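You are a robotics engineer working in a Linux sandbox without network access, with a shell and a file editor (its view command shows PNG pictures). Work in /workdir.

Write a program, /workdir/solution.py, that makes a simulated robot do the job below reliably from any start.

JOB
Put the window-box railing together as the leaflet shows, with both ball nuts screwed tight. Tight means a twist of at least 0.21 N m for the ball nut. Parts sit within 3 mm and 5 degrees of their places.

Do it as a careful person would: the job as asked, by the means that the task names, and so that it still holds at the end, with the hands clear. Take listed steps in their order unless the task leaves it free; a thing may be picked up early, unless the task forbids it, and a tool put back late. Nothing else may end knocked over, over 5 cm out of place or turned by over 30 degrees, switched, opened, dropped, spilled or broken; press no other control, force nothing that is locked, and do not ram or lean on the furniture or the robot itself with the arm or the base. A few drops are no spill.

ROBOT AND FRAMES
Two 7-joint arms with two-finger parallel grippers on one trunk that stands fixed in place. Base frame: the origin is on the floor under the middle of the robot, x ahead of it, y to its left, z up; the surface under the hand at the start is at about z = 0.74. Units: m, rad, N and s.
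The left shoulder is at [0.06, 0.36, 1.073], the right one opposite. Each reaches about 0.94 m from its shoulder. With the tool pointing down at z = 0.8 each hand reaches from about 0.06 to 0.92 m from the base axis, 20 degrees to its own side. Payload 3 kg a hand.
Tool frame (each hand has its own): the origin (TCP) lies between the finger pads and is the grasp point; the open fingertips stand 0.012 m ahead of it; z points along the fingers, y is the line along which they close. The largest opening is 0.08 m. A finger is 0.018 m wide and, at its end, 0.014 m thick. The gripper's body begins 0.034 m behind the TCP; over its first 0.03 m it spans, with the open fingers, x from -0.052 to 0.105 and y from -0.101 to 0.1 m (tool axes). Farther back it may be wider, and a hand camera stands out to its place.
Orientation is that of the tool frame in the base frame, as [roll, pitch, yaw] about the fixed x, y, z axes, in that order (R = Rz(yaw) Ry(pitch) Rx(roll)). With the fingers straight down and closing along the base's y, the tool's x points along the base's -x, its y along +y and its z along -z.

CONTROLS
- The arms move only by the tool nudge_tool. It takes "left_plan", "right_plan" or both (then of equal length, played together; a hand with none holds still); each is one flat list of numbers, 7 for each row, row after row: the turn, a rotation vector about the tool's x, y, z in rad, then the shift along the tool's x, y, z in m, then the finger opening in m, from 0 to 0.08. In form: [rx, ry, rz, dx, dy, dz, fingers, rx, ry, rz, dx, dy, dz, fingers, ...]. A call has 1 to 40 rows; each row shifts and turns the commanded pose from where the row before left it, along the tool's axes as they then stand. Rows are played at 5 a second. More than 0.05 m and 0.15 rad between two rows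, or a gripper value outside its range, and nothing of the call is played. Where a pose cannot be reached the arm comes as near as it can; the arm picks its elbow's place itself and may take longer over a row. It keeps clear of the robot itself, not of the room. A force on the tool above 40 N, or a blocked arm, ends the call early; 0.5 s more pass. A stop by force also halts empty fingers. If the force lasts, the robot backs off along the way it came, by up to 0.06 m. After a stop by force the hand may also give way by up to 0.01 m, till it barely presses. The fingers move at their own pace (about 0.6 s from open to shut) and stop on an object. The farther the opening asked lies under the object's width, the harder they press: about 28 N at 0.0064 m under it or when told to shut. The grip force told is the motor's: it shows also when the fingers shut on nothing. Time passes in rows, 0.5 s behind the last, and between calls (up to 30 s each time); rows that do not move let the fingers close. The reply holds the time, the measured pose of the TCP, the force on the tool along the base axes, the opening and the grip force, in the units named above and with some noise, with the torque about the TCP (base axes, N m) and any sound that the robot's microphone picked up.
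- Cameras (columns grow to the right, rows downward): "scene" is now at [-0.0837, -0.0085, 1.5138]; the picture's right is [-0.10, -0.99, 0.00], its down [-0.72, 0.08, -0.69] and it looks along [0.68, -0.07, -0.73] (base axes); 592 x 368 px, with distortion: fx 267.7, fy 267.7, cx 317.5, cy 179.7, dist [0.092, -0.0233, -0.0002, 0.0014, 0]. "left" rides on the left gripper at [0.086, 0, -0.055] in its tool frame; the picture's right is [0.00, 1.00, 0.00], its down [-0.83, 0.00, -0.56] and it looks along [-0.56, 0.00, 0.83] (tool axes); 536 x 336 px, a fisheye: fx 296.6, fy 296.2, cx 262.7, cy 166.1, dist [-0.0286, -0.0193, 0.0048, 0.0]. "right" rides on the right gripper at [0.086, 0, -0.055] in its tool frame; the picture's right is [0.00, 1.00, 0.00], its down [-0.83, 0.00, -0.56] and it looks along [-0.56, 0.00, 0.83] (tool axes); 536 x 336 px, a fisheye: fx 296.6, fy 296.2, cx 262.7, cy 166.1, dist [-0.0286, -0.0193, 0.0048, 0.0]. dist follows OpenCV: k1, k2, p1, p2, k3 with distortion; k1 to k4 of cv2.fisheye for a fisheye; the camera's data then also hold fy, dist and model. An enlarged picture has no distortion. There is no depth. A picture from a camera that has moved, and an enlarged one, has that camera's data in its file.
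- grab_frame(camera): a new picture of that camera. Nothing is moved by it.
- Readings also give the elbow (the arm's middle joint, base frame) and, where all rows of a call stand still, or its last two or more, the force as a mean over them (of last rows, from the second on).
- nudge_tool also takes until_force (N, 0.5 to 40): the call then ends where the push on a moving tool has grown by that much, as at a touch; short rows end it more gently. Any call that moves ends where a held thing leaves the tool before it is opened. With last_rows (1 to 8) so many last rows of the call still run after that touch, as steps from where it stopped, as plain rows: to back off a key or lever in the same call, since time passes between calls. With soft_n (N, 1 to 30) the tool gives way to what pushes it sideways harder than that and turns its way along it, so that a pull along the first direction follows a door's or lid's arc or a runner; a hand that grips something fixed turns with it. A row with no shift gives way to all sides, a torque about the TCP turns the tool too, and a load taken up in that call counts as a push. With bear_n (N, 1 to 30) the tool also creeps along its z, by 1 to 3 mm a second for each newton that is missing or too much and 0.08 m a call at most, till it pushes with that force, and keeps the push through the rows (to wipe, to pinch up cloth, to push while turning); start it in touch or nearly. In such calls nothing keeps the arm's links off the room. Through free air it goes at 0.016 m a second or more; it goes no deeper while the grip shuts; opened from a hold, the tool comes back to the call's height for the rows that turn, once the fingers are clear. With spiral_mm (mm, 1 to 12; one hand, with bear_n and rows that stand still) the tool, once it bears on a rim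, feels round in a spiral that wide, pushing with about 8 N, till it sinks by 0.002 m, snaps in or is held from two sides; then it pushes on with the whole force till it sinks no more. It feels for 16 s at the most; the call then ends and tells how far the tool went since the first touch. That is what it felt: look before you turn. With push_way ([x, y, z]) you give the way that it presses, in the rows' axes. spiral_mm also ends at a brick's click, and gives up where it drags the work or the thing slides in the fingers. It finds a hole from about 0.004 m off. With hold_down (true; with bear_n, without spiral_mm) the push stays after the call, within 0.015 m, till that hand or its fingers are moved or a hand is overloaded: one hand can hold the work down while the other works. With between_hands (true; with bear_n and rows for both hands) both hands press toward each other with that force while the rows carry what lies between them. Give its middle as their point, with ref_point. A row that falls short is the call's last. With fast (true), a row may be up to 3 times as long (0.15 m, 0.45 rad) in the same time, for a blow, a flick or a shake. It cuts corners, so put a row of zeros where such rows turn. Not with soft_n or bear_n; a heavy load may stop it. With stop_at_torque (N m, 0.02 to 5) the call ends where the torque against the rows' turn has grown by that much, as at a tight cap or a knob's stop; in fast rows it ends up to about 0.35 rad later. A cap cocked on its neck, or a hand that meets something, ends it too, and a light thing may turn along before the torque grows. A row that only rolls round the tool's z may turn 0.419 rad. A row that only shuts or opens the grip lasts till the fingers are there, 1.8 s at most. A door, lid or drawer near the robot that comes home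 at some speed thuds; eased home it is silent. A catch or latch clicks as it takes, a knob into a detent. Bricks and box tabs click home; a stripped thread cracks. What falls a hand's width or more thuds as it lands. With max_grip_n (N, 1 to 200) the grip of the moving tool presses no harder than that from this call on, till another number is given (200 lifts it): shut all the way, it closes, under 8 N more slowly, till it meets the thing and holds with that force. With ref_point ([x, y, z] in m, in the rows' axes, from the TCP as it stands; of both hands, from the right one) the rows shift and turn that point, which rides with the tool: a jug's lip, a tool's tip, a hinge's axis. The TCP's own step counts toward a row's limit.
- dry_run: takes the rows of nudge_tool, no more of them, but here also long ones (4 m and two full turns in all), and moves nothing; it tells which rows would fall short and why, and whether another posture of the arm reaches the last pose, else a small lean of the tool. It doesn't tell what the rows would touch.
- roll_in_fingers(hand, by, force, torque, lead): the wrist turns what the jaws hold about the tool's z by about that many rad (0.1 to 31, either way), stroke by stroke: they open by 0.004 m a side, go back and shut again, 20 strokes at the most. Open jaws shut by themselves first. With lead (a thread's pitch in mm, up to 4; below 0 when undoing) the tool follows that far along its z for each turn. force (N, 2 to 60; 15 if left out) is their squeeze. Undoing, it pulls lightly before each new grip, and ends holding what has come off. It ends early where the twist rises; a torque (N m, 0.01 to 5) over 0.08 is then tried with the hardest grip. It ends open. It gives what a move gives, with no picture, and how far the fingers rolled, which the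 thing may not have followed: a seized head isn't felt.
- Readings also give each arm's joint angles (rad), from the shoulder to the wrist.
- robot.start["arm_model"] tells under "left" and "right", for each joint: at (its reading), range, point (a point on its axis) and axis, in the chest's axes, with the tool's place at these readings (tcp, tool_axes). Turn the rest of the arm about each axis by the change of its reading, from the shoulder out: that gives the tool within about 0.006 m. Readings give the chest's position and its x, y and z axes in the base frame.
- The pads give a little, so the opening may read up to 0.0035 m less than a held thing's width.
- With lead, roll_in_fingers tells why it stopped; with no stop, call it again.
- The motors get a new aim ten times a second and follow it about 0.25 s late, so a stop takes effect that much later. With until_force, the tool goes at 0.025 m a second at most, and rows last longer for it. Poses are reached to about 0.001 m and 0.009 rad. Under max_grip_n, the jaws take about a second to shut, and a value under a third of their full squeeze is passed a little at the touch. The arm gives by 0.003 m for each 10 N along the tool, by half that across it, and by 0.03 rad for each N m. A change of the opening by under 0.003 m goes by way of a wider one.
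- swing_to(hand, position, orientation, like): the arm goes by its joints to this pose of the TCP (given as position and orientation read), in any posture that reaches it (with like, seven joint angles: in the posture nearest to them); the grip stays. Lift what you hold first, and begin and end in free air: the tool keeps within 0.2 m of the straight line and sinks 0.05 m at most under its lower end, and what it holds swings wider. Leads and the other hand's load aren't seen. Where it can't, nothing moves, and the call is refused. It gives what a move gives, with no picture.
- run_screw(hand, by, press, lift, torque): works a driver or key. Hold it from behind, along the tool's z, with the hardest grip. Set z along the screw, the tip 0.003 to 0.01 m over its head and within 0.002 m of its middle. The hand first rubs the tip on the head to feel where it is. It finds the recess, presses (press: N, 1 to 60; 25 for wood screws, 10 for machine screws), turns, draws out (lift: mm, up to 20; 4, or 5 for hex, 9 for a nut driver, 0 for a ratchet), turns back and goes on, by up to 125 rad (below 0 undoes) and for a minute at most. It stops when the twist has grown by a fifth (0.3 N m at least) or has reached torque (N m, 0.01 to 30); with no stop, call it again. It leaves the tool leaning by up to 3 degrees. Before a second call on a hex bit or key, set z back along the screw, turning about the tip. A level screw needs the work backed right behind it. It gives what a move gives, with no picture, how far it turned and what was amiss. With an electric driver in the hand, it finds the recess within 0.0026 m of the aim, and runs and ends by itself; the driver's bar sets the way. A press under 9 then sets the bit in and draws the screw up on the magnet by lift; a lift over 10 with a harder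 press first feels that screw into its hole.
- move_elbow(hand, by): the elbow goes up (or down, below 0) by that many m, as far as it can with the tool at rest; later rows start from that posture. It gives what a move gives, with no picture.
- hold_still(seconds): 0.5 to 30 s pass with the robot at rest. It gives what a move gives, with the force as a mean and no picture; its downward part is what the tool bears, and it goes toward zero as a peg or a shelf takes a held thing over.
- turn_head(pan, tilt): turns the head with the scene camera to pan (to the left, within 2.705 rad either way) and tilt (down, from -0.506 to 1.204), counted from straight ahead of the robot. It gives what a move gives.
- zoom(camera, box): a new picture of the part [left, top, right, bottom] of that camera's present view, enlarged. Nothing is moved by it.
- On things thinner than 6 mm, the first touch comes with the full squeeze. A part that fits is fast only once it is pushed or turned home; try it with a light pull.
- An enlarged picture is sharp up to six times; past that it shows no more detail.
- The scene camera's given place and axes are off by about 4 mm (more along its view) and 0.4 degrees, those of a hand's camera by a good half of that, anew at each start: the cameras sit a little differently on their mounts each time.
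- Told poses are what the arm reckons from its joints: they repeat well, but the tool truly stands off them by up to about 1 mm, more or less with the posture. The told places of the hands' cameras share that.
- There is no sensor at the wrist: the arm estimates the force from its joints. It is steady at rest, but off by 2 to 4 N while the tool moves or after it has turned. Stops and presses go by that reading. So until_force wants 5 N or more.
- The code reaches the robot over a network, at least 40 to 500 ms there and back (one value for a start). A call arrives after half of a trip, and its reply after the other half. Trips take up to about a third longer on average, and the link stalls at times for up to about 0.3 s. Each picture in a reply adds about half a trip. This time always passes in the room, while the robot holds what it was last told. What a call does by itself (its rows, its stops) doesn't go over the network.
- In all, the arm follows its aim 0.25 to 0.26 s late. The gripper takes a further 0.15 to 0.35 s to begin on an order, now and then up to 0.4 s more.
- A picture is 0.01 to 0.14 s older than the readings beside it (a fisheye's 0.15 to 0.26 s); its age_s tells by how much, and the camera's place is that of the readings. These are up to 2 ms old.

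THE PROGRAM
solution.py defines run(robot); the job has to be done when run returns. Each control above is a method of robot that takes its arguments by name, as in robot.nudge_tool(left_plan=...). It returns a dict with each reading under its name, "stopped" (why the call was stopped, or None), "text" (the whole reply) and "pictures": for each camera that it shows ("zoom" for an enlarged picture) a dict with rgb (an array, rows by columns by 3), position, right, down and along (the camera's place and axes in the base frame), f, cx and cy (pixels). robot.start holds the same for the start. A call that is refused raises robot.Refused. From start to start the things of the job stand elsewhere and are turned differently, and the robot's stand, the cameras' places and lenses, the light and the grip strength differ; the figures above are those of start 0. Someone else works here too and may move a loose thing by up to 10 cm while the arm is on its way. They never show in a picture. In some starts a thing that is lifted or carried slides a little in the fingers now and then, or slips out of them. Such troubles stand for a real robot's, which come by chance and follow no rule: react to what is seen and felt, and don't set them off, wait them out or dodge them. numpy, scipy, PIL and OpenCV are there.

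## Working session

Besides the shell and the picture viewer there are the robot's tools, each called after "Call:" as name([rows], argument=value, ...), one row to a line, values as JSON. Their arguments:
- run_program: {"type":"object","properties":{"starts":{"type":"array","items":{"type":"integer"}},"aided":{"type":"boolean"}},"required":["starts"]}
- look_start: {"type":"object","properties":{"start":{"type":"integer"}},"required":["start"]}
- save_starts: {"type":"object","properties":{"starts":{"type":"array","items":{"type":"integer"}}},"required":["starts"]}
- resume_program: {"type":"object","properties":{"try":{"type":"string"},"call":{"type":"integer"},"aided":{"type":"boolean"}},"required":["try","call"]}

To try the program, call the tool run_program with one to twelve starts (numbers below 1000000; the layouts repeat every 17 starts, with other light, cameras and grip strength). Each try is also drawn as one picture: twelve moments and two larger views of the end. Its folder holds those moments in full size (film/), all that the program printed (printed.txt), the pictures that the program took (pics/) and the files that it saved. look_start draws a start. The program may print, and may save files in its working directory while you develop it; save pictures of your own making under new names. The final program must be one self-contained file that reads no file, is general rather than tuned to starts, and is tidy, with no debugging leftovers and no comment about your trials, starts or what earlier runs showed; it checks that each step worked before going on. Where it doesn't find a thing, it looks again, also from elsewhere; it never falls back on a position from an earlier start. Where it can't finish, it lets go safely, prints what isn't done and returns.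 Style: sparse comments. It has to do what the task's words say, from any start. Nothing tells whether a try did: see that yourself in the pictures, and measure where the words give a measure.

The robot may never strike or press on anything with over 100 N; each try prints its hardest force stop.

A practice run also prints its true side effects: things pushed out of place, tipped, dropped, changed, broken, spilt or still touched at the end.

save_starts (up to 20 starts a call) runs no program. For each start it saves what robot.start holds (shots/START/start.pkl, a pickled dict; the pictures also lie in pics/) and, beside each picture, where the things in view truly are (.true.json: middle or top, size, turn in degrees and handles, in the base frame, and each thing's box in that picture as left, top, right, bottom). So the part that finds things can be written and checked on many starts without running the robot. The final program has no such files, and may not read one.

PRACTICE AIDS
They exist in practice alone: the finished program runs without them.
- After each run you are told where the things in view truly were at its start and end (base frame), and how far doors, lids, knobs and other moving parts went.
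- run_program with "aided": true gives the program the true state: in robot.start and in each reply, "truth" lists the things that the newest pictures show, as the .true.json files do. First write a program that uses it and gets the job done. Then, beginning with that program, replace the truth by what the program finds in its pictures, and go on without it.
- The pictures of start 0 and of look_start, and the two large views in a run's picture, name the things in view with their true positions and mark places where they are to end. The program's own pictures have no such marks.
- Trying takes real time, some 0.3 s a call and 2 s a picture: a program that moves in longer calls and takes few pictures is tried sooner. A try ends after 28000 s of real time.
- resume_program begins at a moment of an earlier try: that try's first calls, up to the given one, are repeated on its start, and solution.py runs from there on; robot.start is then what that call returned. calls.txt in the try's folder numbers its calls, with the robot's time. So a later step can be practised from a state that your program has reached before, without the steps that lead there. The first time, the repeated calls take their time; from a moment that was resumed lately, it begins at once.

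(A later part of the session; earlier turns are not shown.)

View /workdir/pics/a.png

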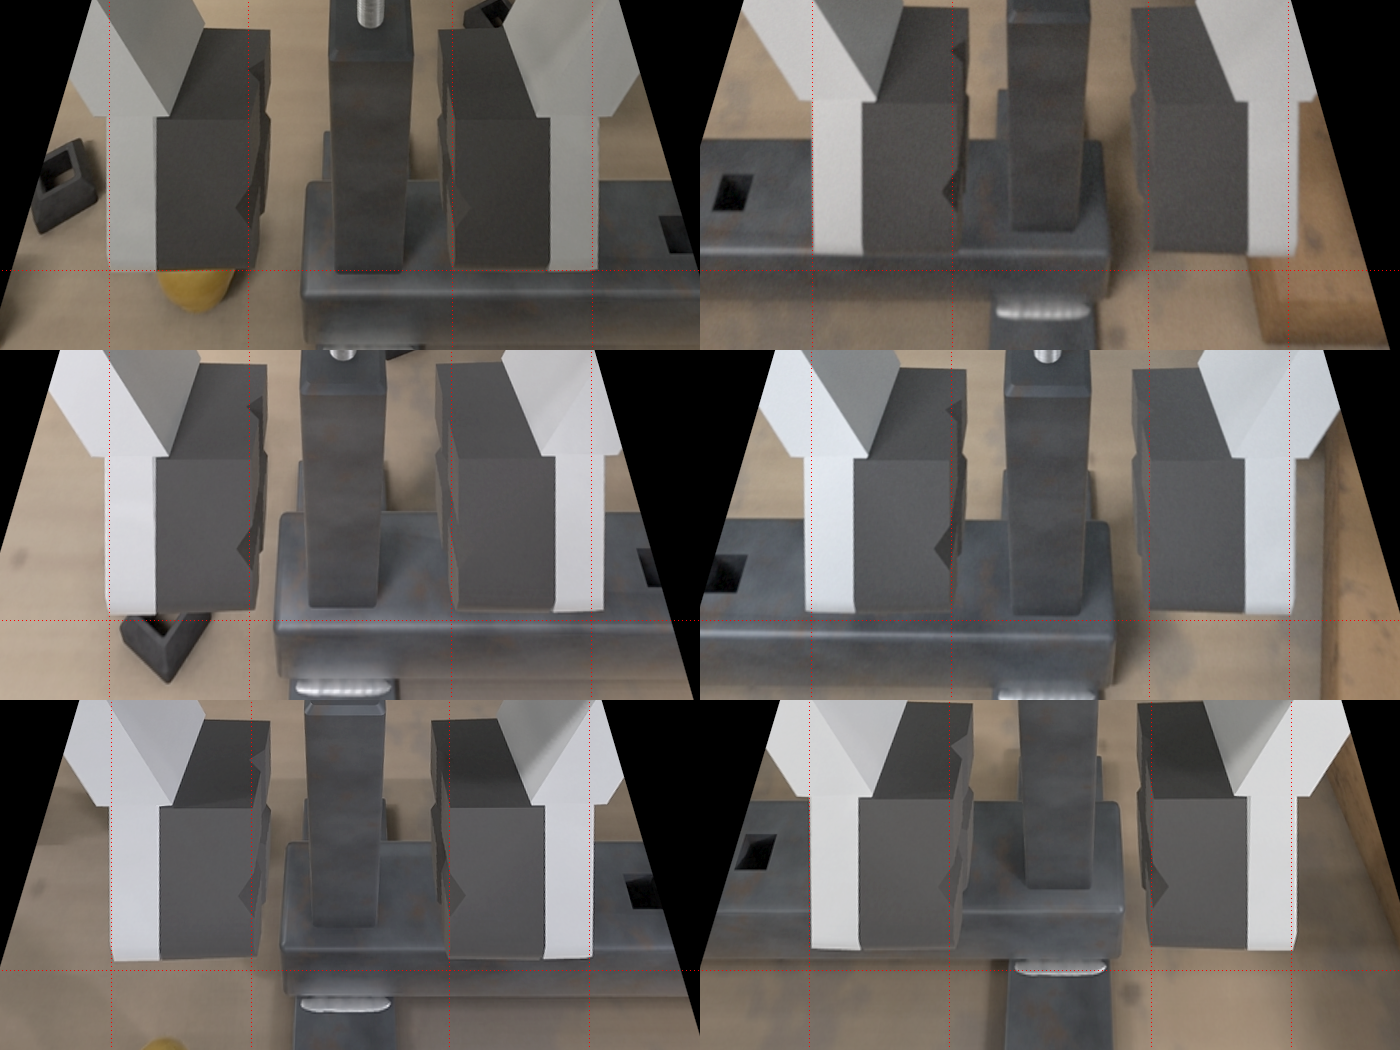

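```bash
cd /workdir && ls -la . src runs && cat src/a_geom.py src/b_parts.py
```

```text
.:
total 116
drwxr-xr-x  7 agent agent  4096 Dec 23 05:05 .
drwxr-xr-x 22 root  root   4096 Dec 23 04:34 ..
-rw-r--r--  1 agent agent  3942 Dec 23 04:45 ba0.py
-rw-r--r--  1 agent agent   200 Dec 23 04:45 cal_left.npy
-rw-r--r--  1 agent agent   200 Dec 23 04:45 cal_right.npy
-rw-r--r--  1 agent agent   506 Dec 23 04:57 dbg.py
-rw-r--r--  1 agent agent  5951 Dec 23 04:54 dims.py
-rw-r--r--  1 agent agent  1836 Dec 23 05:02 exp1.py
-rw-r--r--  1 agent agent  3769 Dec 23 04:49 lib0.py
-rw-r--r--  1 agent agent   529 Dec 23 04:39 mont.py
-rw-r--r--  1 agent agent   968 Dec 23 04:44 mz.py
-rw-r--r--  1 agent agent  1645 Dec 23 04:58 off.py
drwxr-xr-x  2 agent agent  4096 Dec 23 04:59 pics
drwxr-xr-x 11 agent agent  4096 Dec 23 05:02 runs
drwxr-xr-x 19 agent agent  4096 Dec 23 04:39 shots
-rw-r--r--  1 agent agent 28795 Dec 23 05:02 solution.py
drwxr-xr-x  2 agent agent  4096 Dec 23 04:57 src
drwxr-xr-x  3 agent agent  4096 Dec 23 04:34 start0
-rw-r--r--  1 agent agent   810 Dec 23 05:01 t1.py
-rw-r--r--  1 agent agent  2223 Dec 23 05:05 t2.py
-rw-r--r--  1 agent agent  2136 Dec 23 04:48 tri.py

runs:
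total 44
drwxr-xr-x 11 agent agent 4096 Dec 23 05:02 .
drwxr-xr-x  7 agent agent 4096 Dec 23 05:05 ..
drwxr-xr-x  3 agent agent 4096 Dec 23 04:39 002_start1
drwxr-xr-x  4 agent agent 4096 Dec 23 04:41 003_start0
drwxr-xr-x  4 agent agent 4096 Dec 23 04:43 004_start0
drwxr-xr-x  4 agent agent 4096 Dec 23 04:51 005_start0
drwxr-xr-x  4 agent agent 4096 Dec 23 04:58 006_start0
drwxr-xr-x  4 agent agent 4096 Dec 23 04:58 006_start13
drwxr-xr-x  4 agent agent 4096 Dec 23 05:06 007_start0
drwxr-xr-x  4 agent agent 4096 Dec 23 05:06 007_start1
drwxr-xr-x  4 agent agent 4096 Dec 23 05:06 007_start7

src:
total 44
drwxr-xr-x 2 agent agent  4096 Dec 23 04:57 .
drwxr-xr-x 7 agent agent  4096 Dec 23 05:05 ..
-rw-r--r-- 1 agent agent  4379 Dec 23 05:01 a_geom.py
-rw-r--r-- 1 agent agent  2282 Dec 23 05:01 b_parts.py
-rw-r--r-- 1 agent agent 12653 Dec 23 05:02 c_view.py
-rw-r--r-- 1 agent agent  7139 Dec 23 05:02 d_arm.py
"""Assembles the window-box railing: post collars, pickets, picket collars, top rail, ball nuts, finials."""
import itertools

import cv2
import numpy as np
from scipy.optimize import least_squares
from scipy.spatial import ConvexHull
from scipy.spatial.transform import Rotation

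TABLE = 0.74
X, Y, Z = np.eye(3)
norm = np.linalg.norm


# ---------------------------------------------------------------- poses (4 x 4 matrices)

def frame(p=(0, 0, 0), rot=(0, 0, 0)):
    T = np.eye(4)
    T[:3, :3] = cv2.Rodrigues(np.array(rot, float))[0] if np.ndim(rot) == 1 else rot
    T[:3, 3] = p
    return T


def inv(T):
    return frame(-T[:3, :3].T @ T[:3, 3], T[:3, :3].T)


def apply(T, P):
    return np.asarray(P) @ T[:3, :3].T + T[:3, 3]


def rotvec(R):
    return Rotation.from_matrix(R[:3, :3]).as_rotvec()


def upright(x, y, yaw=0.0, z=TABLE):
    return frame((x, y, z), Z * yaw)


def shifted(T, d):
    return frame(d) @ T


def yaw_of(T):
    return np.arctan2(T[1, 0], T[0, 0])


def wrap(a, period=2 * np.pi):
    return (a + period / 2) % period - period / 2


def between(A, B, t):
    return frame(A[:3, 3] + t * (B[:3, 3] - A[:3, 3]), A[:3, :3] @ frame(rot=t * rotvec(inv(A) @ B))[:3, :3])


# ---------------------------------------------------------------- shapes

def square(half, z, corner=0.0, at=(0, 0)):
    a, b = np.broadcast_to(half, 2)
    if corner:
        quarter = [(a, b - corner), (a - corner, b), (corner - a, b), (-a, b - corner)]
    else:
        quarter = [(a, b), (-a, b)]
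    return [(at[0] + s * x, at[1] + s * y, z) for s in (1, -1) for x, y in quarter]


def circle(r, z, at=(0, 0), n=24):
    return [(at[0] + r * np.cos(t), at[1] + r * np.sin(t), z) for t in np.arange(n) * 2 * np.pi / n]


def turned(profile, at=(0, 0)):
    return sum((circle(r, z, at) for r, z in profile), [])


def bar(half, z0, z1, corner=0.0, at=(0, 0)):
    return square(half, z0, corner, at) + square(half, z1, corner, at)


class Shape:
    """Convex solids, whose outlines show in a picture, and closed lines on their faces."""

    def __init__(self, solids, marks=()):
        self.planes, ends, faces, count = [], [], [], 0
        for points in solids:
            hull = ConvexHull(points)
            self.planes.append(np.unique(hull.equations.round(7), axis=0))
            for i, neighbours in enumerate(hull.neighbors):
                for j in neighbours:
                    if j > i and hull.equations[i, :3] @ hull.equations[j, :3] < 0.99995:
                        ends.append(count + np.intersect1d(hull.simplices[i], hull.simplices[j]))
                        faces.append(hull.equations[[i, j]])
            count += len(points)
        for points in marks:
            for i in range(len(points)):
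                ends.append([count + i, count + (i + 1) % len(points)])
                faces.append([[0, 0, 0, 1], [0, 0, 0, -1]])
            count += len(points)
        self.solids = [np.array(s) for s in solids]
        self.corners = np.vstack(list(solids) + list(marks))
        self.ends, self.faces = np.array(ends), np.array(faces)
        self.size = norm(np.ptp(self.corners, axis=0))

    def holds(self, P):
        return np.any([(P @ planes[:, :3].T + planes[:, 3]).max(-1) <= 0 for planes in self.planes], axis=0)

    def hides(self, eye, P):
        hidden = np.zeros(len(P), bool)
        ray = P - eye
        reach = 1 - 3e-4 / norm(ray, axis=1)
        for planes in self.planes:
            outside = planes[:, :3] @ eye + planes[:, 3] + 5e-5
            rate = ray @ planes[:, :3].T + 1e-12
            t = -outside / rate
            enter, leave = np.where(rate < 0, t, 0).max(1), np.where(rate > 0, t, 9).min(1)
            hidden |= enter < np.minimum(leave, reach)
        return hidden

    def outline(self, eye, step):
        """Edge numbers, fractions along them and points of the lines that show from eye."""
        front = self.faces @ np.append(eye, 1) > 0
        edges = np.flatnonzero(front[:, 0] != front[:, 1])
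        a, b = self.corners[self.ends[edges].T]
        along = np.cumsum(norm(b - a, axis=1))
        marks = np.arange(step / 2, along[-1], step)
        k = np.searchsorted(along, marks)
        t = 1 - (along[k] - marks) / norm(b - a, axis=1)[k]
        P = a[k] + t[:, None] * (b - a)[k]
        shown = ~self.hides(eye, P)
        return edges[k][shown], t[shown], P[shown]


# ---------------------------------------------------------------- the kit, each part standing on z = 0

HOLES = [0.056 * k for k in range(-2, 3)]
POSTS = [-0.175, 0.175]
TUBE_TOP, POST_TOP, STUD_TOP, HOLE_FLOOR = 0.0455, 0.1755, 0.205, 0.009
PICKET_LENGTH, RAIL_HEIGHT = 0.205, 0.014
SLOTS, SLOT_FLOOR = [0.052 * k for k in range(-2, 3)], 0.006


def collar_shape(half, wall, top, height, hole):
    return Shape([bar(half, 0, wall, 0.0014) + square(top, height, 0.0014)], [square(hole, height, 0.0004)])


def base_shape():
    solids = [[(x, y, z + 0.0255) for y in (-0.1995, 0.1995) for x, z, _ in square((0.0195, 0.02), 0, 0.0014)]]
    for y in POSTS:
        solids += [bar((0.06, 0.0198), 0, 0.0053, at=(0, y)),
                   bar(0.0125, TUBE_TOP, POST_TOP - 0.0025, 0.0012, (0, y)) + square(0.01, POST_TOP, 0.0006, (0, y)),
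                   turned([(0.004, POST_TOP), (0.004, STUD_TOP - 0.001), (0.003, STUD_TOP)], (0, y))]
    return Shape(solids, [square(0.0062, TUBE_TOP, at=(0, y)) for y in HOLES])


SHAPES = {
    'base': base_shape(),
    'rack': Shape([bar((0.1325, 0.0403), 0, 0.04)]),
    'leaflet': Shape([[(x, y, z) for y in (-0.21, 0.21) for x, z in ((0, 0), (0.155, 0.257), (0.16, 0))]]),
    'picket': Shape([square(0.0045, 0, 0.0003) + bar(0.006, 0.003, PICKET_LENGTH - 0.007, 0.0003)
                     + square(0.0027, PICKET_LENGTH, 0.0002)]),
    'rail': Shape([bar((0.015, 0.195), 0, RAIL_HEIGHT - 0.001, 0.001) + square((0.014, 0.194), RAIL_HEIGHT, 0.0005)],
                  [square(0.0066, RAIL_HEIGHT, at=(0, y)) for y in HOLES]
                  + [circle(0.0046, RAIL_HEIGHT, (0, y)) for y in POSTS]),
    'post collar': collar_shape(0.0194, 0.0114, 0.0158, 0.0187, 0.013),
    'picket collar': collar_shape(0.013, 0.0102, 0.0095, 0.0168, 0.0065),
    'finial': Shape([bar(0.011, 0, 0.026, 0.0009) + square(0.0065, 0.03, 0.0009),
                     turned([(0.005, 0.031), (0.0102, 0.0358), (0.011, 0.0412), (0.0073, 0.05), (0.0023, 0.0555)])],
                    [square(0.011, 0.026, 0.0009)]),
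    'ball nut': Shape([turned([(0.0118, 0), (0.0118, 0.008)]),
                       turned([(0.01, 0.009), (0.0159, 0.016), (0.0159, 0.0254), (0.0131, 0.0313), (0.0103, 0.0347),
                               (0.005, 0.0372)])]),
}
```

```bash
cd /workdir && cat src/c_view.py src/d_arm.py
```

```text
# ---------------------------------------------------------------- pictures

class View:
    """An undistorted picture. told is the camera's reported pose, mount the correction to it."""

    def __init__(self, pic, mount=None):
        axes = Rotation.from_matrix(np.array([pic['right'], pic['down'], pic['along']]).T).as_matrix()
        self.told = frame(pic['position'], axes)
        self.pose = self.told if mount is None else self.told @ mount
        self.f, self.centre = pic['f'], np.array([pic['cx'], pic['cy']]) - 0.5
        self.rgb, self.tool, self.blockers, self.fields = pic['rgb'], None, [], {}
        r, g, b = np.log(cv2.GaussianBlur(self.rgb.astype(np.float32), (0, 0), 0.7) + 12).transpose(2, 0, 1)
        self.features = np.dstack([(r + g + b) / 3, 1.5 * (r - b), 1.5 * (g - (r + b) / 2)])

    def project(self, P, pose=None):
        q = apply(inv(self.pose if pose is None else pose), P)
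        return self.centre + self.f * q[..., :2] / np.maximum(q[..., 2:], 1e-3)

    def inside(self, uv, margin=3):
        return ((uv > margin) & (uv < np.array(self.rgb.shape[1::-1]) - 1 - margin)).all(-1)

    def on_plane(self, uv, z):
        d = np.c_[(np.atleast_2d(uv) - self.centre) / self.f, np.ones(len(np.atleast_2d(uv)))] @ self.pose[:3, :3].T
        return self.pose[:3, 3] + d * (z - self.pose[2, 3]) / d[:, 2:]

    def lines(self, shape, T, step):
        """Points on the shape's visible lines, with their pixels and the lines' normals there."""
        eye = self.pose[:3, 3]
        edge, t, P = shape.outline(apply(inv(T), eye), step)
        uv = self.project(apply(T, P))
        keep = self.inside(uv)
        for other, pose in self.blockers:
            keep &= ~other.hides(apply(inv(pose), eye), apply(inv(pose) @ T, P))
        a, b = shape.corners[shape.ends[edge].T]
        way = (b - a) / norm(b - a, axis=1, keepdims=True)
        d = self.project(apply(T, P + 1e-4 * way)) - uv
        length = norm(d, axis=1)
        keep &= length > 0.3 * np.median(length) if len(P) else keep
        self.picked = edge[keep], t[keep]
        return P[keep], uv[keep], (d[:, ::-1] * (1, -1) / (length[:, None] + 1e-9))[keep]

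    def scale(self, P):
        """Pixels per metre at the points."""
        return self.f / max(np.mean(apply(inv(self.pose), P)[..., 2]), 0.02)

    def edges_near(self, uv, normal, reach):
        """Offset and strength of the best edge across each line point."""
        reach = int(np.ceil(reach)) + 2
        s = np.arange(-reach, reach + 1)
        profile = 0
        for t in (-3, -1.5, 0, 1.5, 3):
            at = (uv[:, None] + s[None, :, None] * normal[:, None] + t * (normal[:, ::-1] * (1, -1))[:, None])
            profile = profile + cv2.remap(self.features, at.astype(np.float32), None, cv2.INTER_LINEAR,
                                          borderMode=cv2.BORDER_REPLICATE) / 5
        slope = norm(profile[:, 2:] - profile[:, :-2], axis=2) / 2
        left, mid, right = slope[:, :-2], slope[:, 1:-1], slope[:, 2:]
        peak = (mid >= left) & (mid > right)
        k = np.argmax(peak * np.sqrt(mid) * np.exp(-0.5 * (s[2:-2] / reach) ** 2), axis=1)
        rows = np.arange(len(k))
        left, mid, right, peak = left[rows, k], mid[rows, k], right[rows, k], peak[rows, k]
        return s[2:-2][k] + peak * (right - left) / (2 * np.maximum(2 * mid - left - right, 1e-6)), mid * peak

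    def match(self, shape, T, offsets, grain):
        """How well the shape's lines lie on edges with its pose T moved by each offset; grain is their spacing."""
        P, _, normal = self.lines(shape, T, max(1.5 * grain, shape.size / 40))
        if len(P) < 8:
            return np.zeros(len(offsets))
        k = min(1.0, 0.8 ** round(np.log(1.3 / (grain * self.scale(apply(T, P)))) / np.log(0.8)))
        if k not in self.fields:
            small = cv2.resize(self.features, None, fx=k, fy=k, interpolation=cv2.INTER_AREA)
            gx, gy = (cv2.Sobel(cv2.GaussianBlur(small, (0, 0), 0.6), -1, i, 1 - i, scale=1 / 8) for i in (1, 0))
            xx, yy, xy = (gx * gx).sum(2), (gy * gy).sum(2), (gx * gy).sum(2)
            self.fields[k] = np.dstack([xx - yy, 2 * xy]) / np.sqrt((xx + yy) * (xx + yy + 0.08 ** 2) + 1e-12)[..., None]
        uv = self.project(apply(T, P) + offsets[:, None])
        seen = cv2.remap(self.fields[k], ((uv + 0.5) * k - 0.5).astype(np.float32), None, cv2.INTER_LINEAR)
        twice = np.c_[normal[:, 0] ** 2 - normal[:, 1] ** 2, 2 * normal[:, 0] * normal[:, 1]]
        return (seen * twice).sum(2).mean(1)

    def silhouette(self, things, grow=0):
        mask = np.zeros(self.rgb.shape[:2], np.uint8)
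        for shape, T in things:
            for solid in shape.solids:
                if apply(inv(self.pose) @ T, solid)[:, 2].min() > 0.02:
                    cv2.fillConvexPoly(mask, cv2.convexHull(self.project(apply(T, solid)).round().astype(np.int32)), 1)
        return cv2.dilate(mask, np.ones((2 * grow + 1,) * 2, np.uint8)) > 0

    def colours(self, table_points):
        """How much each pixel looks like each material, judged against the table's colour."""
        uv = self.project(table_points)
        u, v = uv[self.inside(uv)].astype(int).T
        free = ~self.silhouette(self.blockers)[v, u]
        table = np.median(self.features[v[free], u[free]] if free.sum() > 20 else self.features.reshape(-1, 3), axis=0)
        light, red, green = (self.features - table).transpose(2, 0, 1)

        def over(value, soft):
            return np.clip(0.5 + value / soft, 0, 1)

        return {'iron': over(-red - 0.22, 0.15) * over(-light - 0.3, 0.25),
                'brass': over(red - 0.4, 0.3) * over(green - 0.13, 0.1),
                'wood': over(red - 0.22, 0.2) * over(0.13 - green, 0.1),
                'zinc': over(-red - 0.25, 0.15) * over(light + 0.7, 0.25),
                'paper': over(light - 0.12, 0.15) * over(-red - 0.08, 0.1) * over(red + 0.42, 0.1)}


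def search(views, shape, starts, span, grain, axes=(X, Y)):
    """The best match among the start poses, each moved over a grid."""
    steps = np.arange(-round(span / grain), round(span / grain) + 1) * grain
    offsets = np.array(list(itertools.product(steps, repeat=len(axes)))) @ np.array(axes)
    scores = np.array([np.mean([v.match(shape, T, offsets, grain) for v in views], axis=0) for T in starts])
    i, j = np.unravel_index(np.argmax(scores), scores.shape)
    return shifted(starts[i], offsets[j])


def fit(views, shape, pose_of, spread, reach=0.002):
    """Adjusts x, from zero, till the lines of the shape at pose_of(x, view) lie on the pictures' edges.

    Gives x and the share of the lines that the pictures bear out."""
    spread = np.array(spread, float)
    x, support = np.zeros(len(spread)), 0.0
    for reach in np.geomspace(reach, 0.0005, 4):
        found = []
        for view in views:
            T = pose_of(x, view)
            P, uv, normal = view.lines(shape, T, min(shape.size / 50, 0.002))
            if len(P) >= 8:
                pixels = max(reach * view.scale(apply(T, P)), 2)
                offset, strength = view.edges_near(uv, normal, pixels)
                found.append((view, P, uv + offset[:, None] * normal, normal, pixels / 3, strength))
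        if not found:
            return x, 0.0
        strength = np.concatenate([f[5] for f in found])

        def misses(x):
            return np.concatenate([((v.project(apply(pose_of(x, v), P)) - uv) * n).sum(1) / s
                                   for v, P, uv, n, s, _ in found])

        J = np.array([misses(x + d) - misses(x) for d in np.diag(spread * 1e-2)]).T / 1e-2
        for _ in range(5):
            r = misses(x)
            w = 0.5 * strength ** 2 / (strength ** 2 + 0.02 ** 2) / (1 + r ** 2) ** 2
            x -= spread * np.linalg.solve(J.T @ (w[:, None] * J) + np.eye(len(x)), J.T @ (w * r) + x / spread)
        support = np.mean((np.abs(misses(x)) < 1.5) & (strength > 0.012))
    return x, support


def refine(views, shape, T, spread=(0.005, 0.005, 0.0005, 0, 0, 0.1), reach=0.002):
    """Fits the pose T; spread is how far it may be off along and about its own axes."""
    x, support = fit(views, shape, lambda x, _: T @ frame(x[:3], x[3:]), np.maximum(spread, 1e-7), reach)
    return T @ frame(x[:3], x[3:]), support


# ---------------------------------------------------------------- finding things on the table

CELL, CORNER, CELLS = 0.002, np.array([0.2, -0.8]), (450, 780)
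LOOKS = {'base': ('iron', (0.04, 0.1, 0.16)), 'rack': ('wood', (0.01, 0.035)), 'rail': ('iron', (0.012,)),
         'post collar': ('iron', (0.005, 0.012)), 'picket collar': ('iron', (0.005, 0.012)),
         'finial': ('brass', (0.005, 0.02, 0.04)), 'ball nut': ('brass', (0.02,))}


def table_grid(centre, half):
    return np.array([(centre[0] + x, centre[1] + y, TABLE) for x in np.arange(-half[0], half[0], 0.02)
                     for y in np.arange(-half[1], half[1], 0.02)])


def layer(views, material, z):
    """The material's share in all pictures of each cell of the level plane at height z."""
    total, count = np.zeros(CELLS, np.float32), np.zeros(CELLS, np.float32)
    cells = np.array([[0, CELL, CORNER[0]], [CELL, 0, CORNER[1]], [0, 0, TABLE + z], [0, 0, 1]])
    for view in views:
        lens = np.array([[view.f, 0, view.centre[0]], [0, view.f, view.centre[1]], [0, 0, 1]])
        seen = np.dstack([view.materials[material] * view.free, view.free]).astype(np.float32)
        flat = cv2.warpPerspective(seen, lens @ inv(view.pose)[:3] @ cells, CELLS[::-1],
                                   flags=cv2.INTER_LINEAR | cv2.WARP_INVERSE_MAP)
        total, count = total + flat[..., 0], count + flat[..., 1]
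    return total / np.maximum(count, 0.5)


def candidates(views, kind, yaws, number):
    """Poses where the kind's cross sections are filled with its material and their surroundings are not."""
    shape, (material, heights) = SHAPES[kind], LOOKS[kind]
    layers = [layer(views, material, z) for z in heights]
    half = int(np.abs(shape.corners[:, :2]).max() * 1.3 / CELL) + 8
    grid = np.mgrid[-half:half + 1, -half:half + 1].transpose(1, 2, 0) * CELL
    kernels = []
    for z in heights:
        inner = shape.holds(np.dstack([grid, np.full(grid.shape[:2], z)]))
        far = cv2.distanceTransform((~inner).astype(np.uint8), cv2.DIST_L2, 3)
        ring = (far > 2) & (far < 7)
        kernels.append((inner / inner.sum() - 0.8 * ring / ring.sum()).astype(np.float32) / len(heights))
    turns = [cv2.getRotationMatrix2D((half, half), np.degrees(yaw), 1) for yaw in yaws]
    scores = [sum(cv2.filter2D(filled, -1, cv2.warpAffine(k, turn, k.shape)) for filled, k in zip(layers, kernels))
              for turn in turns]
    best, which, poses = np.max(scores, axis=0), np.argmax(scores, axis=0), []
    while len(poses) < number and best.max() > 0.2:
        i, j = np.unravel_index(np.argmax(best), CELLS)
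        poses.append(upright(*(CORNER + CELL * np.array([i, j])), yaws[which[i, j]]))
        cv2.circle(best, (int(j), int(i)), 12, 0, -1)
    return poses


def prepare(views, table_points, known):
    for view in views:
        view.materials = view.colours(table_points)
        view.free = ~(view.silhouette(view.blockers, 6) | view.silhouette(known, 3))
        view.blockers = view.blockers[:1 if view.tool is not None else 0] + list(known)


def settle(views, kind, T, span, grain, turns):
    shape = SHAPES[kind]
    T = search(views, shape, [T @ frame(rot=Z * a) for a in turns], span, grain)
    return refine(views, shape, T, reach=1.5 * grain)


def find_base(views, span):
    found = [settle(views, 'base', T, span, 0.004, (-0.06, -0.03, 0, 0.03, 0.06))
             for T in candidates(views, 'base', np.arange(-0.9, 0.91, 0.075), 3)]
    return max(found, key=lambda f: f[1], default=(None, 0))


def find_leaflet(view):
    paper = cv2.morphologyEx((view.materials['paper'] > 0.5).astype(np.uint8), cv2.MORPH_CLOSE, np.ones((7, 7)))
    best = None, 0
    for contour in cv2.findContours(cv2.morphologyEx(paper, cv2.MORPH_OPEN, np.ones((9, 9))), 0, 2)[0]:
        ends = view.on_plane(cv2.approxPolyDP(cv2.convexHull(contour), 4, True)[:, 0], TABLE)
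        for a, b in zip(ends, np.roll(ends, 1, axis=0)):
            if 0.2 < norm(a - b) < 0.5 and abs(a[0] - b[0]) < abs(a[1] - b[1]) and 0.4 < a[0] < 1.2:
                T = upright(*((a + b) / 2)[:2], wrap(np.arctan2(a[0] - b[0], b[1] - a[1]), np.pi))
                T = search([view], SHAPES['leaflet'], [T], 0.1, 0.008)
                found = settle([view], 'leaflet', T, 0.016, 0.004, (-0.06, -0.03, 0, 0.03, 0.06))
                best = max(best, found, key=lambda f: f[1])
    return best


# ---------------------------------------------------------------- arms

OPEN = 0.08
ZOOM_LIMIT = 0.13


def hand_pose(p, yaw=0.0, lean=0.0):
    """Fingers down, the camera on the robot's side at yaw 0; lean swings the fingers away from the camera."""
    return frame(p, Z * yaw) @ frame(rot=-Y * lean) @ frame(rot=Y * np.pi)


def finger_shape(width):
    solids = []
    for side in (1, -1):
        def slab(z, inner, outer, half):
            return [(x, side * (width / 2 + y), z) for x in (-half, half) for y in (inner, outer)]
        solids += [slab(0.012, 0, 0.014, 0.009) + slab(-0.007, 0, 0.016, 0.0095),
                   slab(-0.007, 0.009, 0.016, 0.0095) + slab(-0.036, 0.018, 0.027, 0.0105)]
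    return Shape(solids)


class Arm:
    def __init__(self, robot, name):
        self.robot, self.name = robot, name
        start = robot.start
        model = start['arm_model'][name]
        chest = frame(start['chest position'], np.array(start['chest axes']).T)
        self.zero, self.limits = np.array(model['at']), np.array(model['range'])
        self.points = apply(chest, model['point'])
        self.axes = np.array(model['axis']) @ chest[:3, :3].T
        self.axes /= norm(self.axes, axis=1, keepdims=True)
        self.tool = chest @ frame(model['tcp'], Rotation.from_matrix(np.array(model['tool_axes']).T).as_matrix())
        self.side = np.sign(self.points[0, 1])
        self.opening, self.rested = OPEN, True
        self.note(start)
        self.lens = start['pictures'][name]
        self.camera = inv(self.pose) @ View(self.lens).told
        self.mount = np.eye(4)

    def note(self, reply):
        n = self.name
        self.pose = frame(reply[n + '_position'], Rotation.from_euler('xyz', reply[n + '_orientation']).as_matrix())
        self.joints, self.width = np.array(reply[n + '_joint angles']), reply[n + '_width']
        self.force = np.array(reply[n + '_wrist_force'])
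        return reply

    def forward(self, q):
        """The tool's pose and each joint's point and axis."""
        T, points, axes = np.eye(4), [], []
        for point, axis, angle in zip(self.points, self.axes, q - self.zero):
            points.append(T[:3, :3] @ point + T[:3, 3])
            axes.append(T[:3, :3] @ axis)
            R = cv2.Rodrigues(axis * angle)[0]
            T = T @ frame(point - R @ point, R)
        return T @ self.tool, np.array(points), np.array(axes)

    def solve(self, T, near=None):
        """Joint angles for the tool pose T with the elbow up, or None."""
        out = T[:3, 3] - 0.2 * T[:3, 2] - self.points[0]
        if norm(out) > 0.81:
            return None
        q = np.array([np.arctan2(out[1], out[0]) * self.axes[0, 2], 0.2, 0, 1.8, 0, 1.2, 0]) if near is None else near * 1.0
        if near is None:
            now, _, axes = self.forward(q)
            q[6] = wrap(yaw_of(T) - yaw_of(now)) * np.sign(axes[6, 2])
        q[2], free = 0, [0, 1, 3, 4, 5, 6]
        for _ in range(25):
            now, points, axes = self.forward(q)
            miss = np.r_[T[:3, 3] - now[:3, 3], 0.3 * cv2.Rodrigues(T[:3, :3] @ now[:3, :3].T)[0].ravel()]
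            if norm(miss) < 2e-4:
                q[6] = wrap(q[6] - self.limits[6].mean()) + self.limits[6].mean()
                fits = (q > self.limits[:, 0] + 0.08) & (q < self.limits[:, 1] - 0.08)
                return q if fits.all() and q[3] > 0.68 else None
            J = np.c_[np.cross(axes, now[:3, 3] - points), 0.3 * axes].T[:, free]
            change = np.linalg.solve(J.T @ J + 1e-4 * np.eye(6), J.T @ miss)
            q[free] += change * min(1, 0.5 / np.abs(change).max())
            q[3] = max(q[3], 0.55)
        return None

    def links(self, q):
        """The tool's pose, and capsules (end, end, radius) round the forearm and wrist."""
        T, points, axes = self.forward(q)
        wrist, elbow, across, down = points[5], points[3], -self.side * axes[5], T[:3, 2]
        along = axes[4] * np.sign(axes[4] @ (wrist - elbow))
        knuckle = T[:3, 3] - 0.207 * down
        return T, [(wrist - 0.384 * along, wrist - 0.2 * along, 0.062), (elbow - 0.06 * across, elbow + 0.06 * across, 0.065),
                   (wrist - 0.2 * along + 0.05 * across, wrist + 0.085 * across, 0.05),
                   (wrist - 0.01 * across, wrist + 0.085 * across, 0.055), (wrist, knuckle, 0.052),
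                   (knuckle - 0.04 * down, knuckle + 0.07 * down, 0.05)]

    def call(self, control, **arguments):
        self.rested = control == 'hold_still'
        return self.note(getattr(self.robot, control)(**arguments))

    def swing(self, T, q):
        self.call('swing_to', hand=self.name, position=T[:3, 3].tolist(), like=q.tolist(),
                  orientation=Rotation.from_matrix(T[:3, :3]).as_euler('xyz').tolist())

    def play(self, rows, **options):
        reply = None
        for i in range(0, len(rows), 40):
            reply = self.call('nudge_tool', **{self.name + '_plan': np.ravel(rows[i:i + 40]).tolist()}, **options)
            if reply['stopped']:
                break
        return reply

    def move(self, T, step=0.03, rest=0, **options):
        """Goes straight to T; gives the reason if it was stopped."""
        whole = inv(self.pose) @ T
        n = max(1, int(np.ceil(max(norm(whole[:3, 3]) / step, norm(rotvec(whole)) / 0.13))))
        path = [between(self.pose, T, i / n) for i in range(n + 1)] + [T] * rest
        steps = [inv(a) @ b for a, b in zip(path, path[1:])]
        return self.play([[*rotvec(s), *s[:3, 3], self.opening] for s in steps], **options)['stopped']

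    def set_fingers(self, opening, **options):
        self.opening = opening
        self.play([[0, 0, 0, 0, 0, 0, opening]] * 2, **options)

    def eye_pose(self, point, distance, yaw=0.0, lean=0.0):
        """The tool pose from which the camera looks at point."""
        T = hand_pose((0, 0, 0), yaw, lean)
        return shifted(T, np.array(point) - apply(T @ self.camera, Z * distance))

    def look(self, points, margin=0.01):
        """An enlarged picture of the points and their surroundings."""
        if not self.rested:
            self.call('hold_still', seconds=0.5)
        q = apply(inv(self.pose @ self.camera), np.atleast_2d(points))
        pad = margin / norm(q, axis=1).min()
        radius = np.hypot(q[:, 0], q[:, 1]) + 1e-9
        angle = np.minimum(np.arctan2(radius, q[:, 2]), 1.2)
        bent = angle * np.polyval([*self.lens['dist'][::-1], 1], angle ** 2)
        uv = q[:, :2] * (bent / radius)[:, None]
        middle, half = (uv.min(0) + uv.max(0)) / 2, np.maximum(np.ptp(uv, axis=0) / 2 + pad, ZOOM_LIMIT)
        size = np.array(self.lens['rgb'].shape[1::-1])
        low, high = ((middle + s * half) * self.lens['f'] + (self.lens['cx'], self.lens['cy']) for s in (-1, 1))
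        low = np.clip(low, 0, size - 40)
        high = np.clip(high, low + 40, size)
        pic = self.robot.zoom(camera=self.name, box=[int(v) for v in (*low, *high)])['pictures']['zoom']
        view = View(pic, self.mount)
        view.tool = view.told @ inv(self.camera)
        view.blockers.append((finger_shape(self.width), view.tool))
        return view
```

```bash
cd /workdir && cat dbg.py exp1.py off.py t2.py mz.py
```

```text
import pickle as _pk
_look = Arm.look
_n = [0]
TAG = ['']
def _dbg_look(self, points, margin=0.01):
    v = _look(self, points, margin); _n[0] += 1
    _pk.dump(dict(rgb=v.rgb, f=v.f, cx=v.centre[0] + 0.5, cy=v.centre[1] + 0.5, position=v.told[:3, 3], right=v.told[:3, 0], down=v.told[:3, 1], along=v.told[:3, 2],
                  tool=v.tool, pose=self.pose, mount=self.mount, width=self.width, hand=self.name, q=self.joints), open(f'v{_n[0]:03d}_{TAG[0]}.pkl', 'wb'))
    return v
Arm.look = _dbg_look

def run(robot):
    L, R = Arm(robot, 'left'), Arm(robot, 'right')
    def sw(a, T):
        q = a.solve(T)
        if q is None: print('no ik', TAG[0], T[:3, 3]); return False
        a.swing(T, q); return True
    park = lambda a: sw(a, hand_pose((0.3, a.side * 0.62, 1.15), a.side * 0.6))
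    park(L); park(R)
    robot.turn_head(pan=0.0, tilt=0.72); robot.hold_still(seconds=0.5)
    lens = robot.start['pictures']['scene']; S = []
    for i, (a, b) in enumerate(((-0.62, 0.2), (-0.15, 0.67))):
        box = [lens['cx'] + a * lens['f'], lens['cy'] - 0.36 * lens['f'], lens['cx'] + b * lens['f'], lens['cy'] + 0.36 * lens['f']]
        z = robot.zoom(camera='scene', box=[int(v) for v in box])['pictures']['zoom']; S.append(View(z))
        _pk.dump(z, open(f'scene{i}.pkl', 'wb'))
    prepare(S, table_grid((0.62, 0), (0.2, 0.45)), [])
    B, s = find_base(S, 0.03); print(np.round(B[:3, 3], 3), round(yaw_of(B), 3), round(s, 2))
    for a, spots in ((R, [(-0.09, -0.47), (0.11, -0.47), (0.11, -0.22), (-0.09, -0.22)]), (L, [(-0.09, 0.28), (0.11, 0.28), (0.11, 0.03), (-0.09, 0.03)])):
        for x, y in spots:
            P = B[:3, 3] + (x, y, 0); TAG[0] = 'survey'
            if sw(a, a.eye_pose(P, 0.45, 0, -0.3)): a.look(P, 0.24)
        TAG[0] = 'cal'
        y = a.side * 0.175
        if sw(a, hand_pose(apply(B, (0, 0, 0.29)), 0)): a.look(apply(B, [(0, -0.12, 0.04), (0, 0.12, 0.04)]), 0.03)
        for yaw, lean in ((-2.4 * a.side, 0), (-1.2 * a.side, 0), (0, 0), (1.2 * a.side, 0), (0, 0.35)):
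            if sw(a, hand_pose(apply(B, (0, y, 0.27)), yaw, lean)): a.look(apply(B, [(0, y, 0.205), (0, y, 0.02), (0, y * 0.65, 0.04)]), 0.015)
        TAG[0] = 'fing'
        sw(a, hand_pose(apply(B, (-0.1, y, 0.3)), 0, -0.5))
        a.set_fingers(0.02); a.look(a.pose[:3, 3], 0.03); a.set_fingers(OPEN)
        park(a)
import pickle, glob, json, sys, time, os
from PIL import Image
for _f in sorted(glob.glob('/workdir/src/*.py')): exec(compile(open(_f).read(), _f, 'exec'))
class Fake:
    def __init__(s, n): s.start = pickle.load(open(f'/workdir/shots/{n % 17}/start.pkl', 'rb'))
def loadv(f, mount=None):
    z = pickle.load(open(f, 'rb')); v = View(z, z.get('mount') if mount is None else mount); v.z = z; v.name = os.path.basename(f)[:-4]
    if 'tool' in z: v.tool = z['tool']; v.blockers.append((finger_shape(z['width']), v.tool))
    return v
def draw(views, items, out, cols=3, size=536, gam=0.7):
    ims = []
    for k, v in enumerate(views):
        im = (255 * (v.rgb / 255.) ** gam).astype(np.uint8)
        for shape, T in (items(k) if callable(items) else items):
            P, uv, n = v.lines(shape, T, 4 * max(1, 536 / size) / v.scale(apply(T, shape.corners)))
            for u in uv: cv2.circle(im, tuple((u * 16).astype(int)), 8, (255, 0, 0), -1, cv2.LINE_AA, 4)
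        c = np.zeros((size, size, 3), np.uint8); s = size / max(im.shape[:2]); im = cv2.resize(im, None, fx=s, fy=s, interpolation=cv2.INTER_AREA); c[:im.shape[0], :im.shape[1]] = im[:size, :size]
        cv2.putText(c, getattr(v, 'name', ''), (4, 14), 0, 0.45, (255, 255, 0), 1); ims.append(c)
    while len(ims) % cols: ims.append(ims[0] * 0)
    Image.fromarray(np.vstack([np.hstack(ims[i:i + cols]) for i in range(0, len(ims), cols)])).save(out)
def truth(n):
    T = {}
    for c in ('scene', 'left', 'right'):
        for t in json.load(open(f'/workdir/shots/{n % 17}/pics/000_{c}.true.json'))['things']: T[(t['name'], tuple(t['centre']))] = t
    return list(T.values())
from off import *
def calibrate(views, B, zsp=0.001, tilt=0.0005, mount=np.eye(4), reach=0.003):
    for v in views: v.pose = v.told @ mount
    f = lambda x, v: v.pose @ inv(v.pose @ frame(x[:3], x[3:6])) @ B @ frame(x[6:9], x[9:])
    x, s = fit(views, SHAPES['base'], f, [0.002] * 3 + [0.004] * 3 + [0.005, 0.005, zsp, tilt, tilt, 0.02], reach)
    mount = mount @ frame(x[:3], x[3:6])
    for v in views: v.pose = v.told @ mount
    return mount, B @ frame(x[6:9], x[9:]), s
def show(M): return np.round(np.r_[M[:3, 3], rotvec(M)] * 1000, 2)
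if __name__ == '__main__':
  FV = []
  for R in sys.argv[1:]:
    R += '/'
    S = [loadv(R + f'scene{i}.pkl') for i in range(2)]; t = time.time()
    prepare(S, table_grid((0.62, 0), (0.2, 0.45)), []); B0, s = find_base(S, 0.03)
    for h in ('right', 'left'):
        V = [v for v in map(loadv, sorted(glob.glob(R + 'v*cal.pkl'))) if v.z['hand'] == h]
        B, s = settle(V[:1], 'base', upright(*B0[:2, 3], yaw_of(B0)), 0.018, 0.002, (-0.02, 0, 0.02)); B = upright(*B[:2, 3], yaw_of(B))
        M, B1, s = calibrate(V, B, reach=0.004); M, B1, s = calibrate(V, B1, mount=M, reach=0.001)
        print(R, h, len(V), show(M), show(B1), round(s, 2), round(time.time() - t, 1))
        for v in V:
            T, s = refine([v], SHAPES['base'], B1, (0.002, 0.002, 0.002, 0, 0, 0.01), 0.001); print('     ', show(inv(B1) @ T)[[0, 1, 2, 5]], round(s, 2))
        fv = [v for v in map(loadv, sorted(glob.glob(R + 'v*fing.pkl'))) if v.z['hand'] == h][0]; fv.pose = fv.told @ M; FV.append(fv)
        np.save(R + f'mount_{h}.npy', M)
  # fingers re-projected onto the tool's plane x = 0.009
  ims = []
  for v in FV:
      g = np.mgrid[-0.03:0.02:0.0001, -0.04:0.04:0.0001]; P = np.dstack([np.full(g.shape[1:], 0.009), g[1], g[0]])
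      uv = v.project(apply(v.tool, P)).astype(np.float32); im = cv2.remap(v.rgb, uv, None, cv2.INTER_LINEAR); im = (255 * (im / 255.) ** 0.7).astype(np.uint8)
      w = v.z['width'] / 2
      for y in (-w, w, -w - 0.014, w + 0.014): im[::4, int(round(400 + y * 1e4))] = (255, 0, 0)
      im[420, ::4] = (255, 0, 0); ims.append(im[150:, 50:750])
  Image.fromarray(np.vstack([np.hstack(ims[i:i + 2]) for i in range(0, len(ims), 2)])).save('pics/a.png')
import sys, pickle, numpy as np, cv2, glob
from PIL import Image
def mont(files, out, cols=3, size=536, gam=0.7):
    ims=[]
    for f in files:
        im = pickle.load(open(f,'rb'))['rgb'] if f.endswith('pkl') else np.array(Image.open(f).convert('RGB'))
        im=(255*(im/255.)**gam).astype(np.uint8)
        s=size/max(im.shape[:2])
        if abs(s-1)>1e-3: im=cv2.resize(im,None,fx=s,fy=s,interpolation=cv2.INTER_AREA if s<1 else cv2.INTER_CUBIC)
        ims.append((f,im))
    H=max(i.shape[0] for f,i in ims); out_=[]
    for f,im in ims:
        c=np.zeros((H,size,3),np.uint8); c[:im.shape[0],:im.shape[1]]=im[:H,:size]
        cv2.putText(c,f.split('/')[-1][:-4],(4,14),0,0.5,(255,255,0),1); out_.append(c)
    while len(out_)%cols: out_.append(out_[0]*0)
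    Image.fromarray(np.vstack([np.hstack(out_[i:i+cols]) for i in range(0,len(out_),cols)])).save(out)
if __name__=='__main__':
    mont(sys.argv[4:], sys.argv[1], int(sys.argv[2]), int(sys.argv[3]))
```

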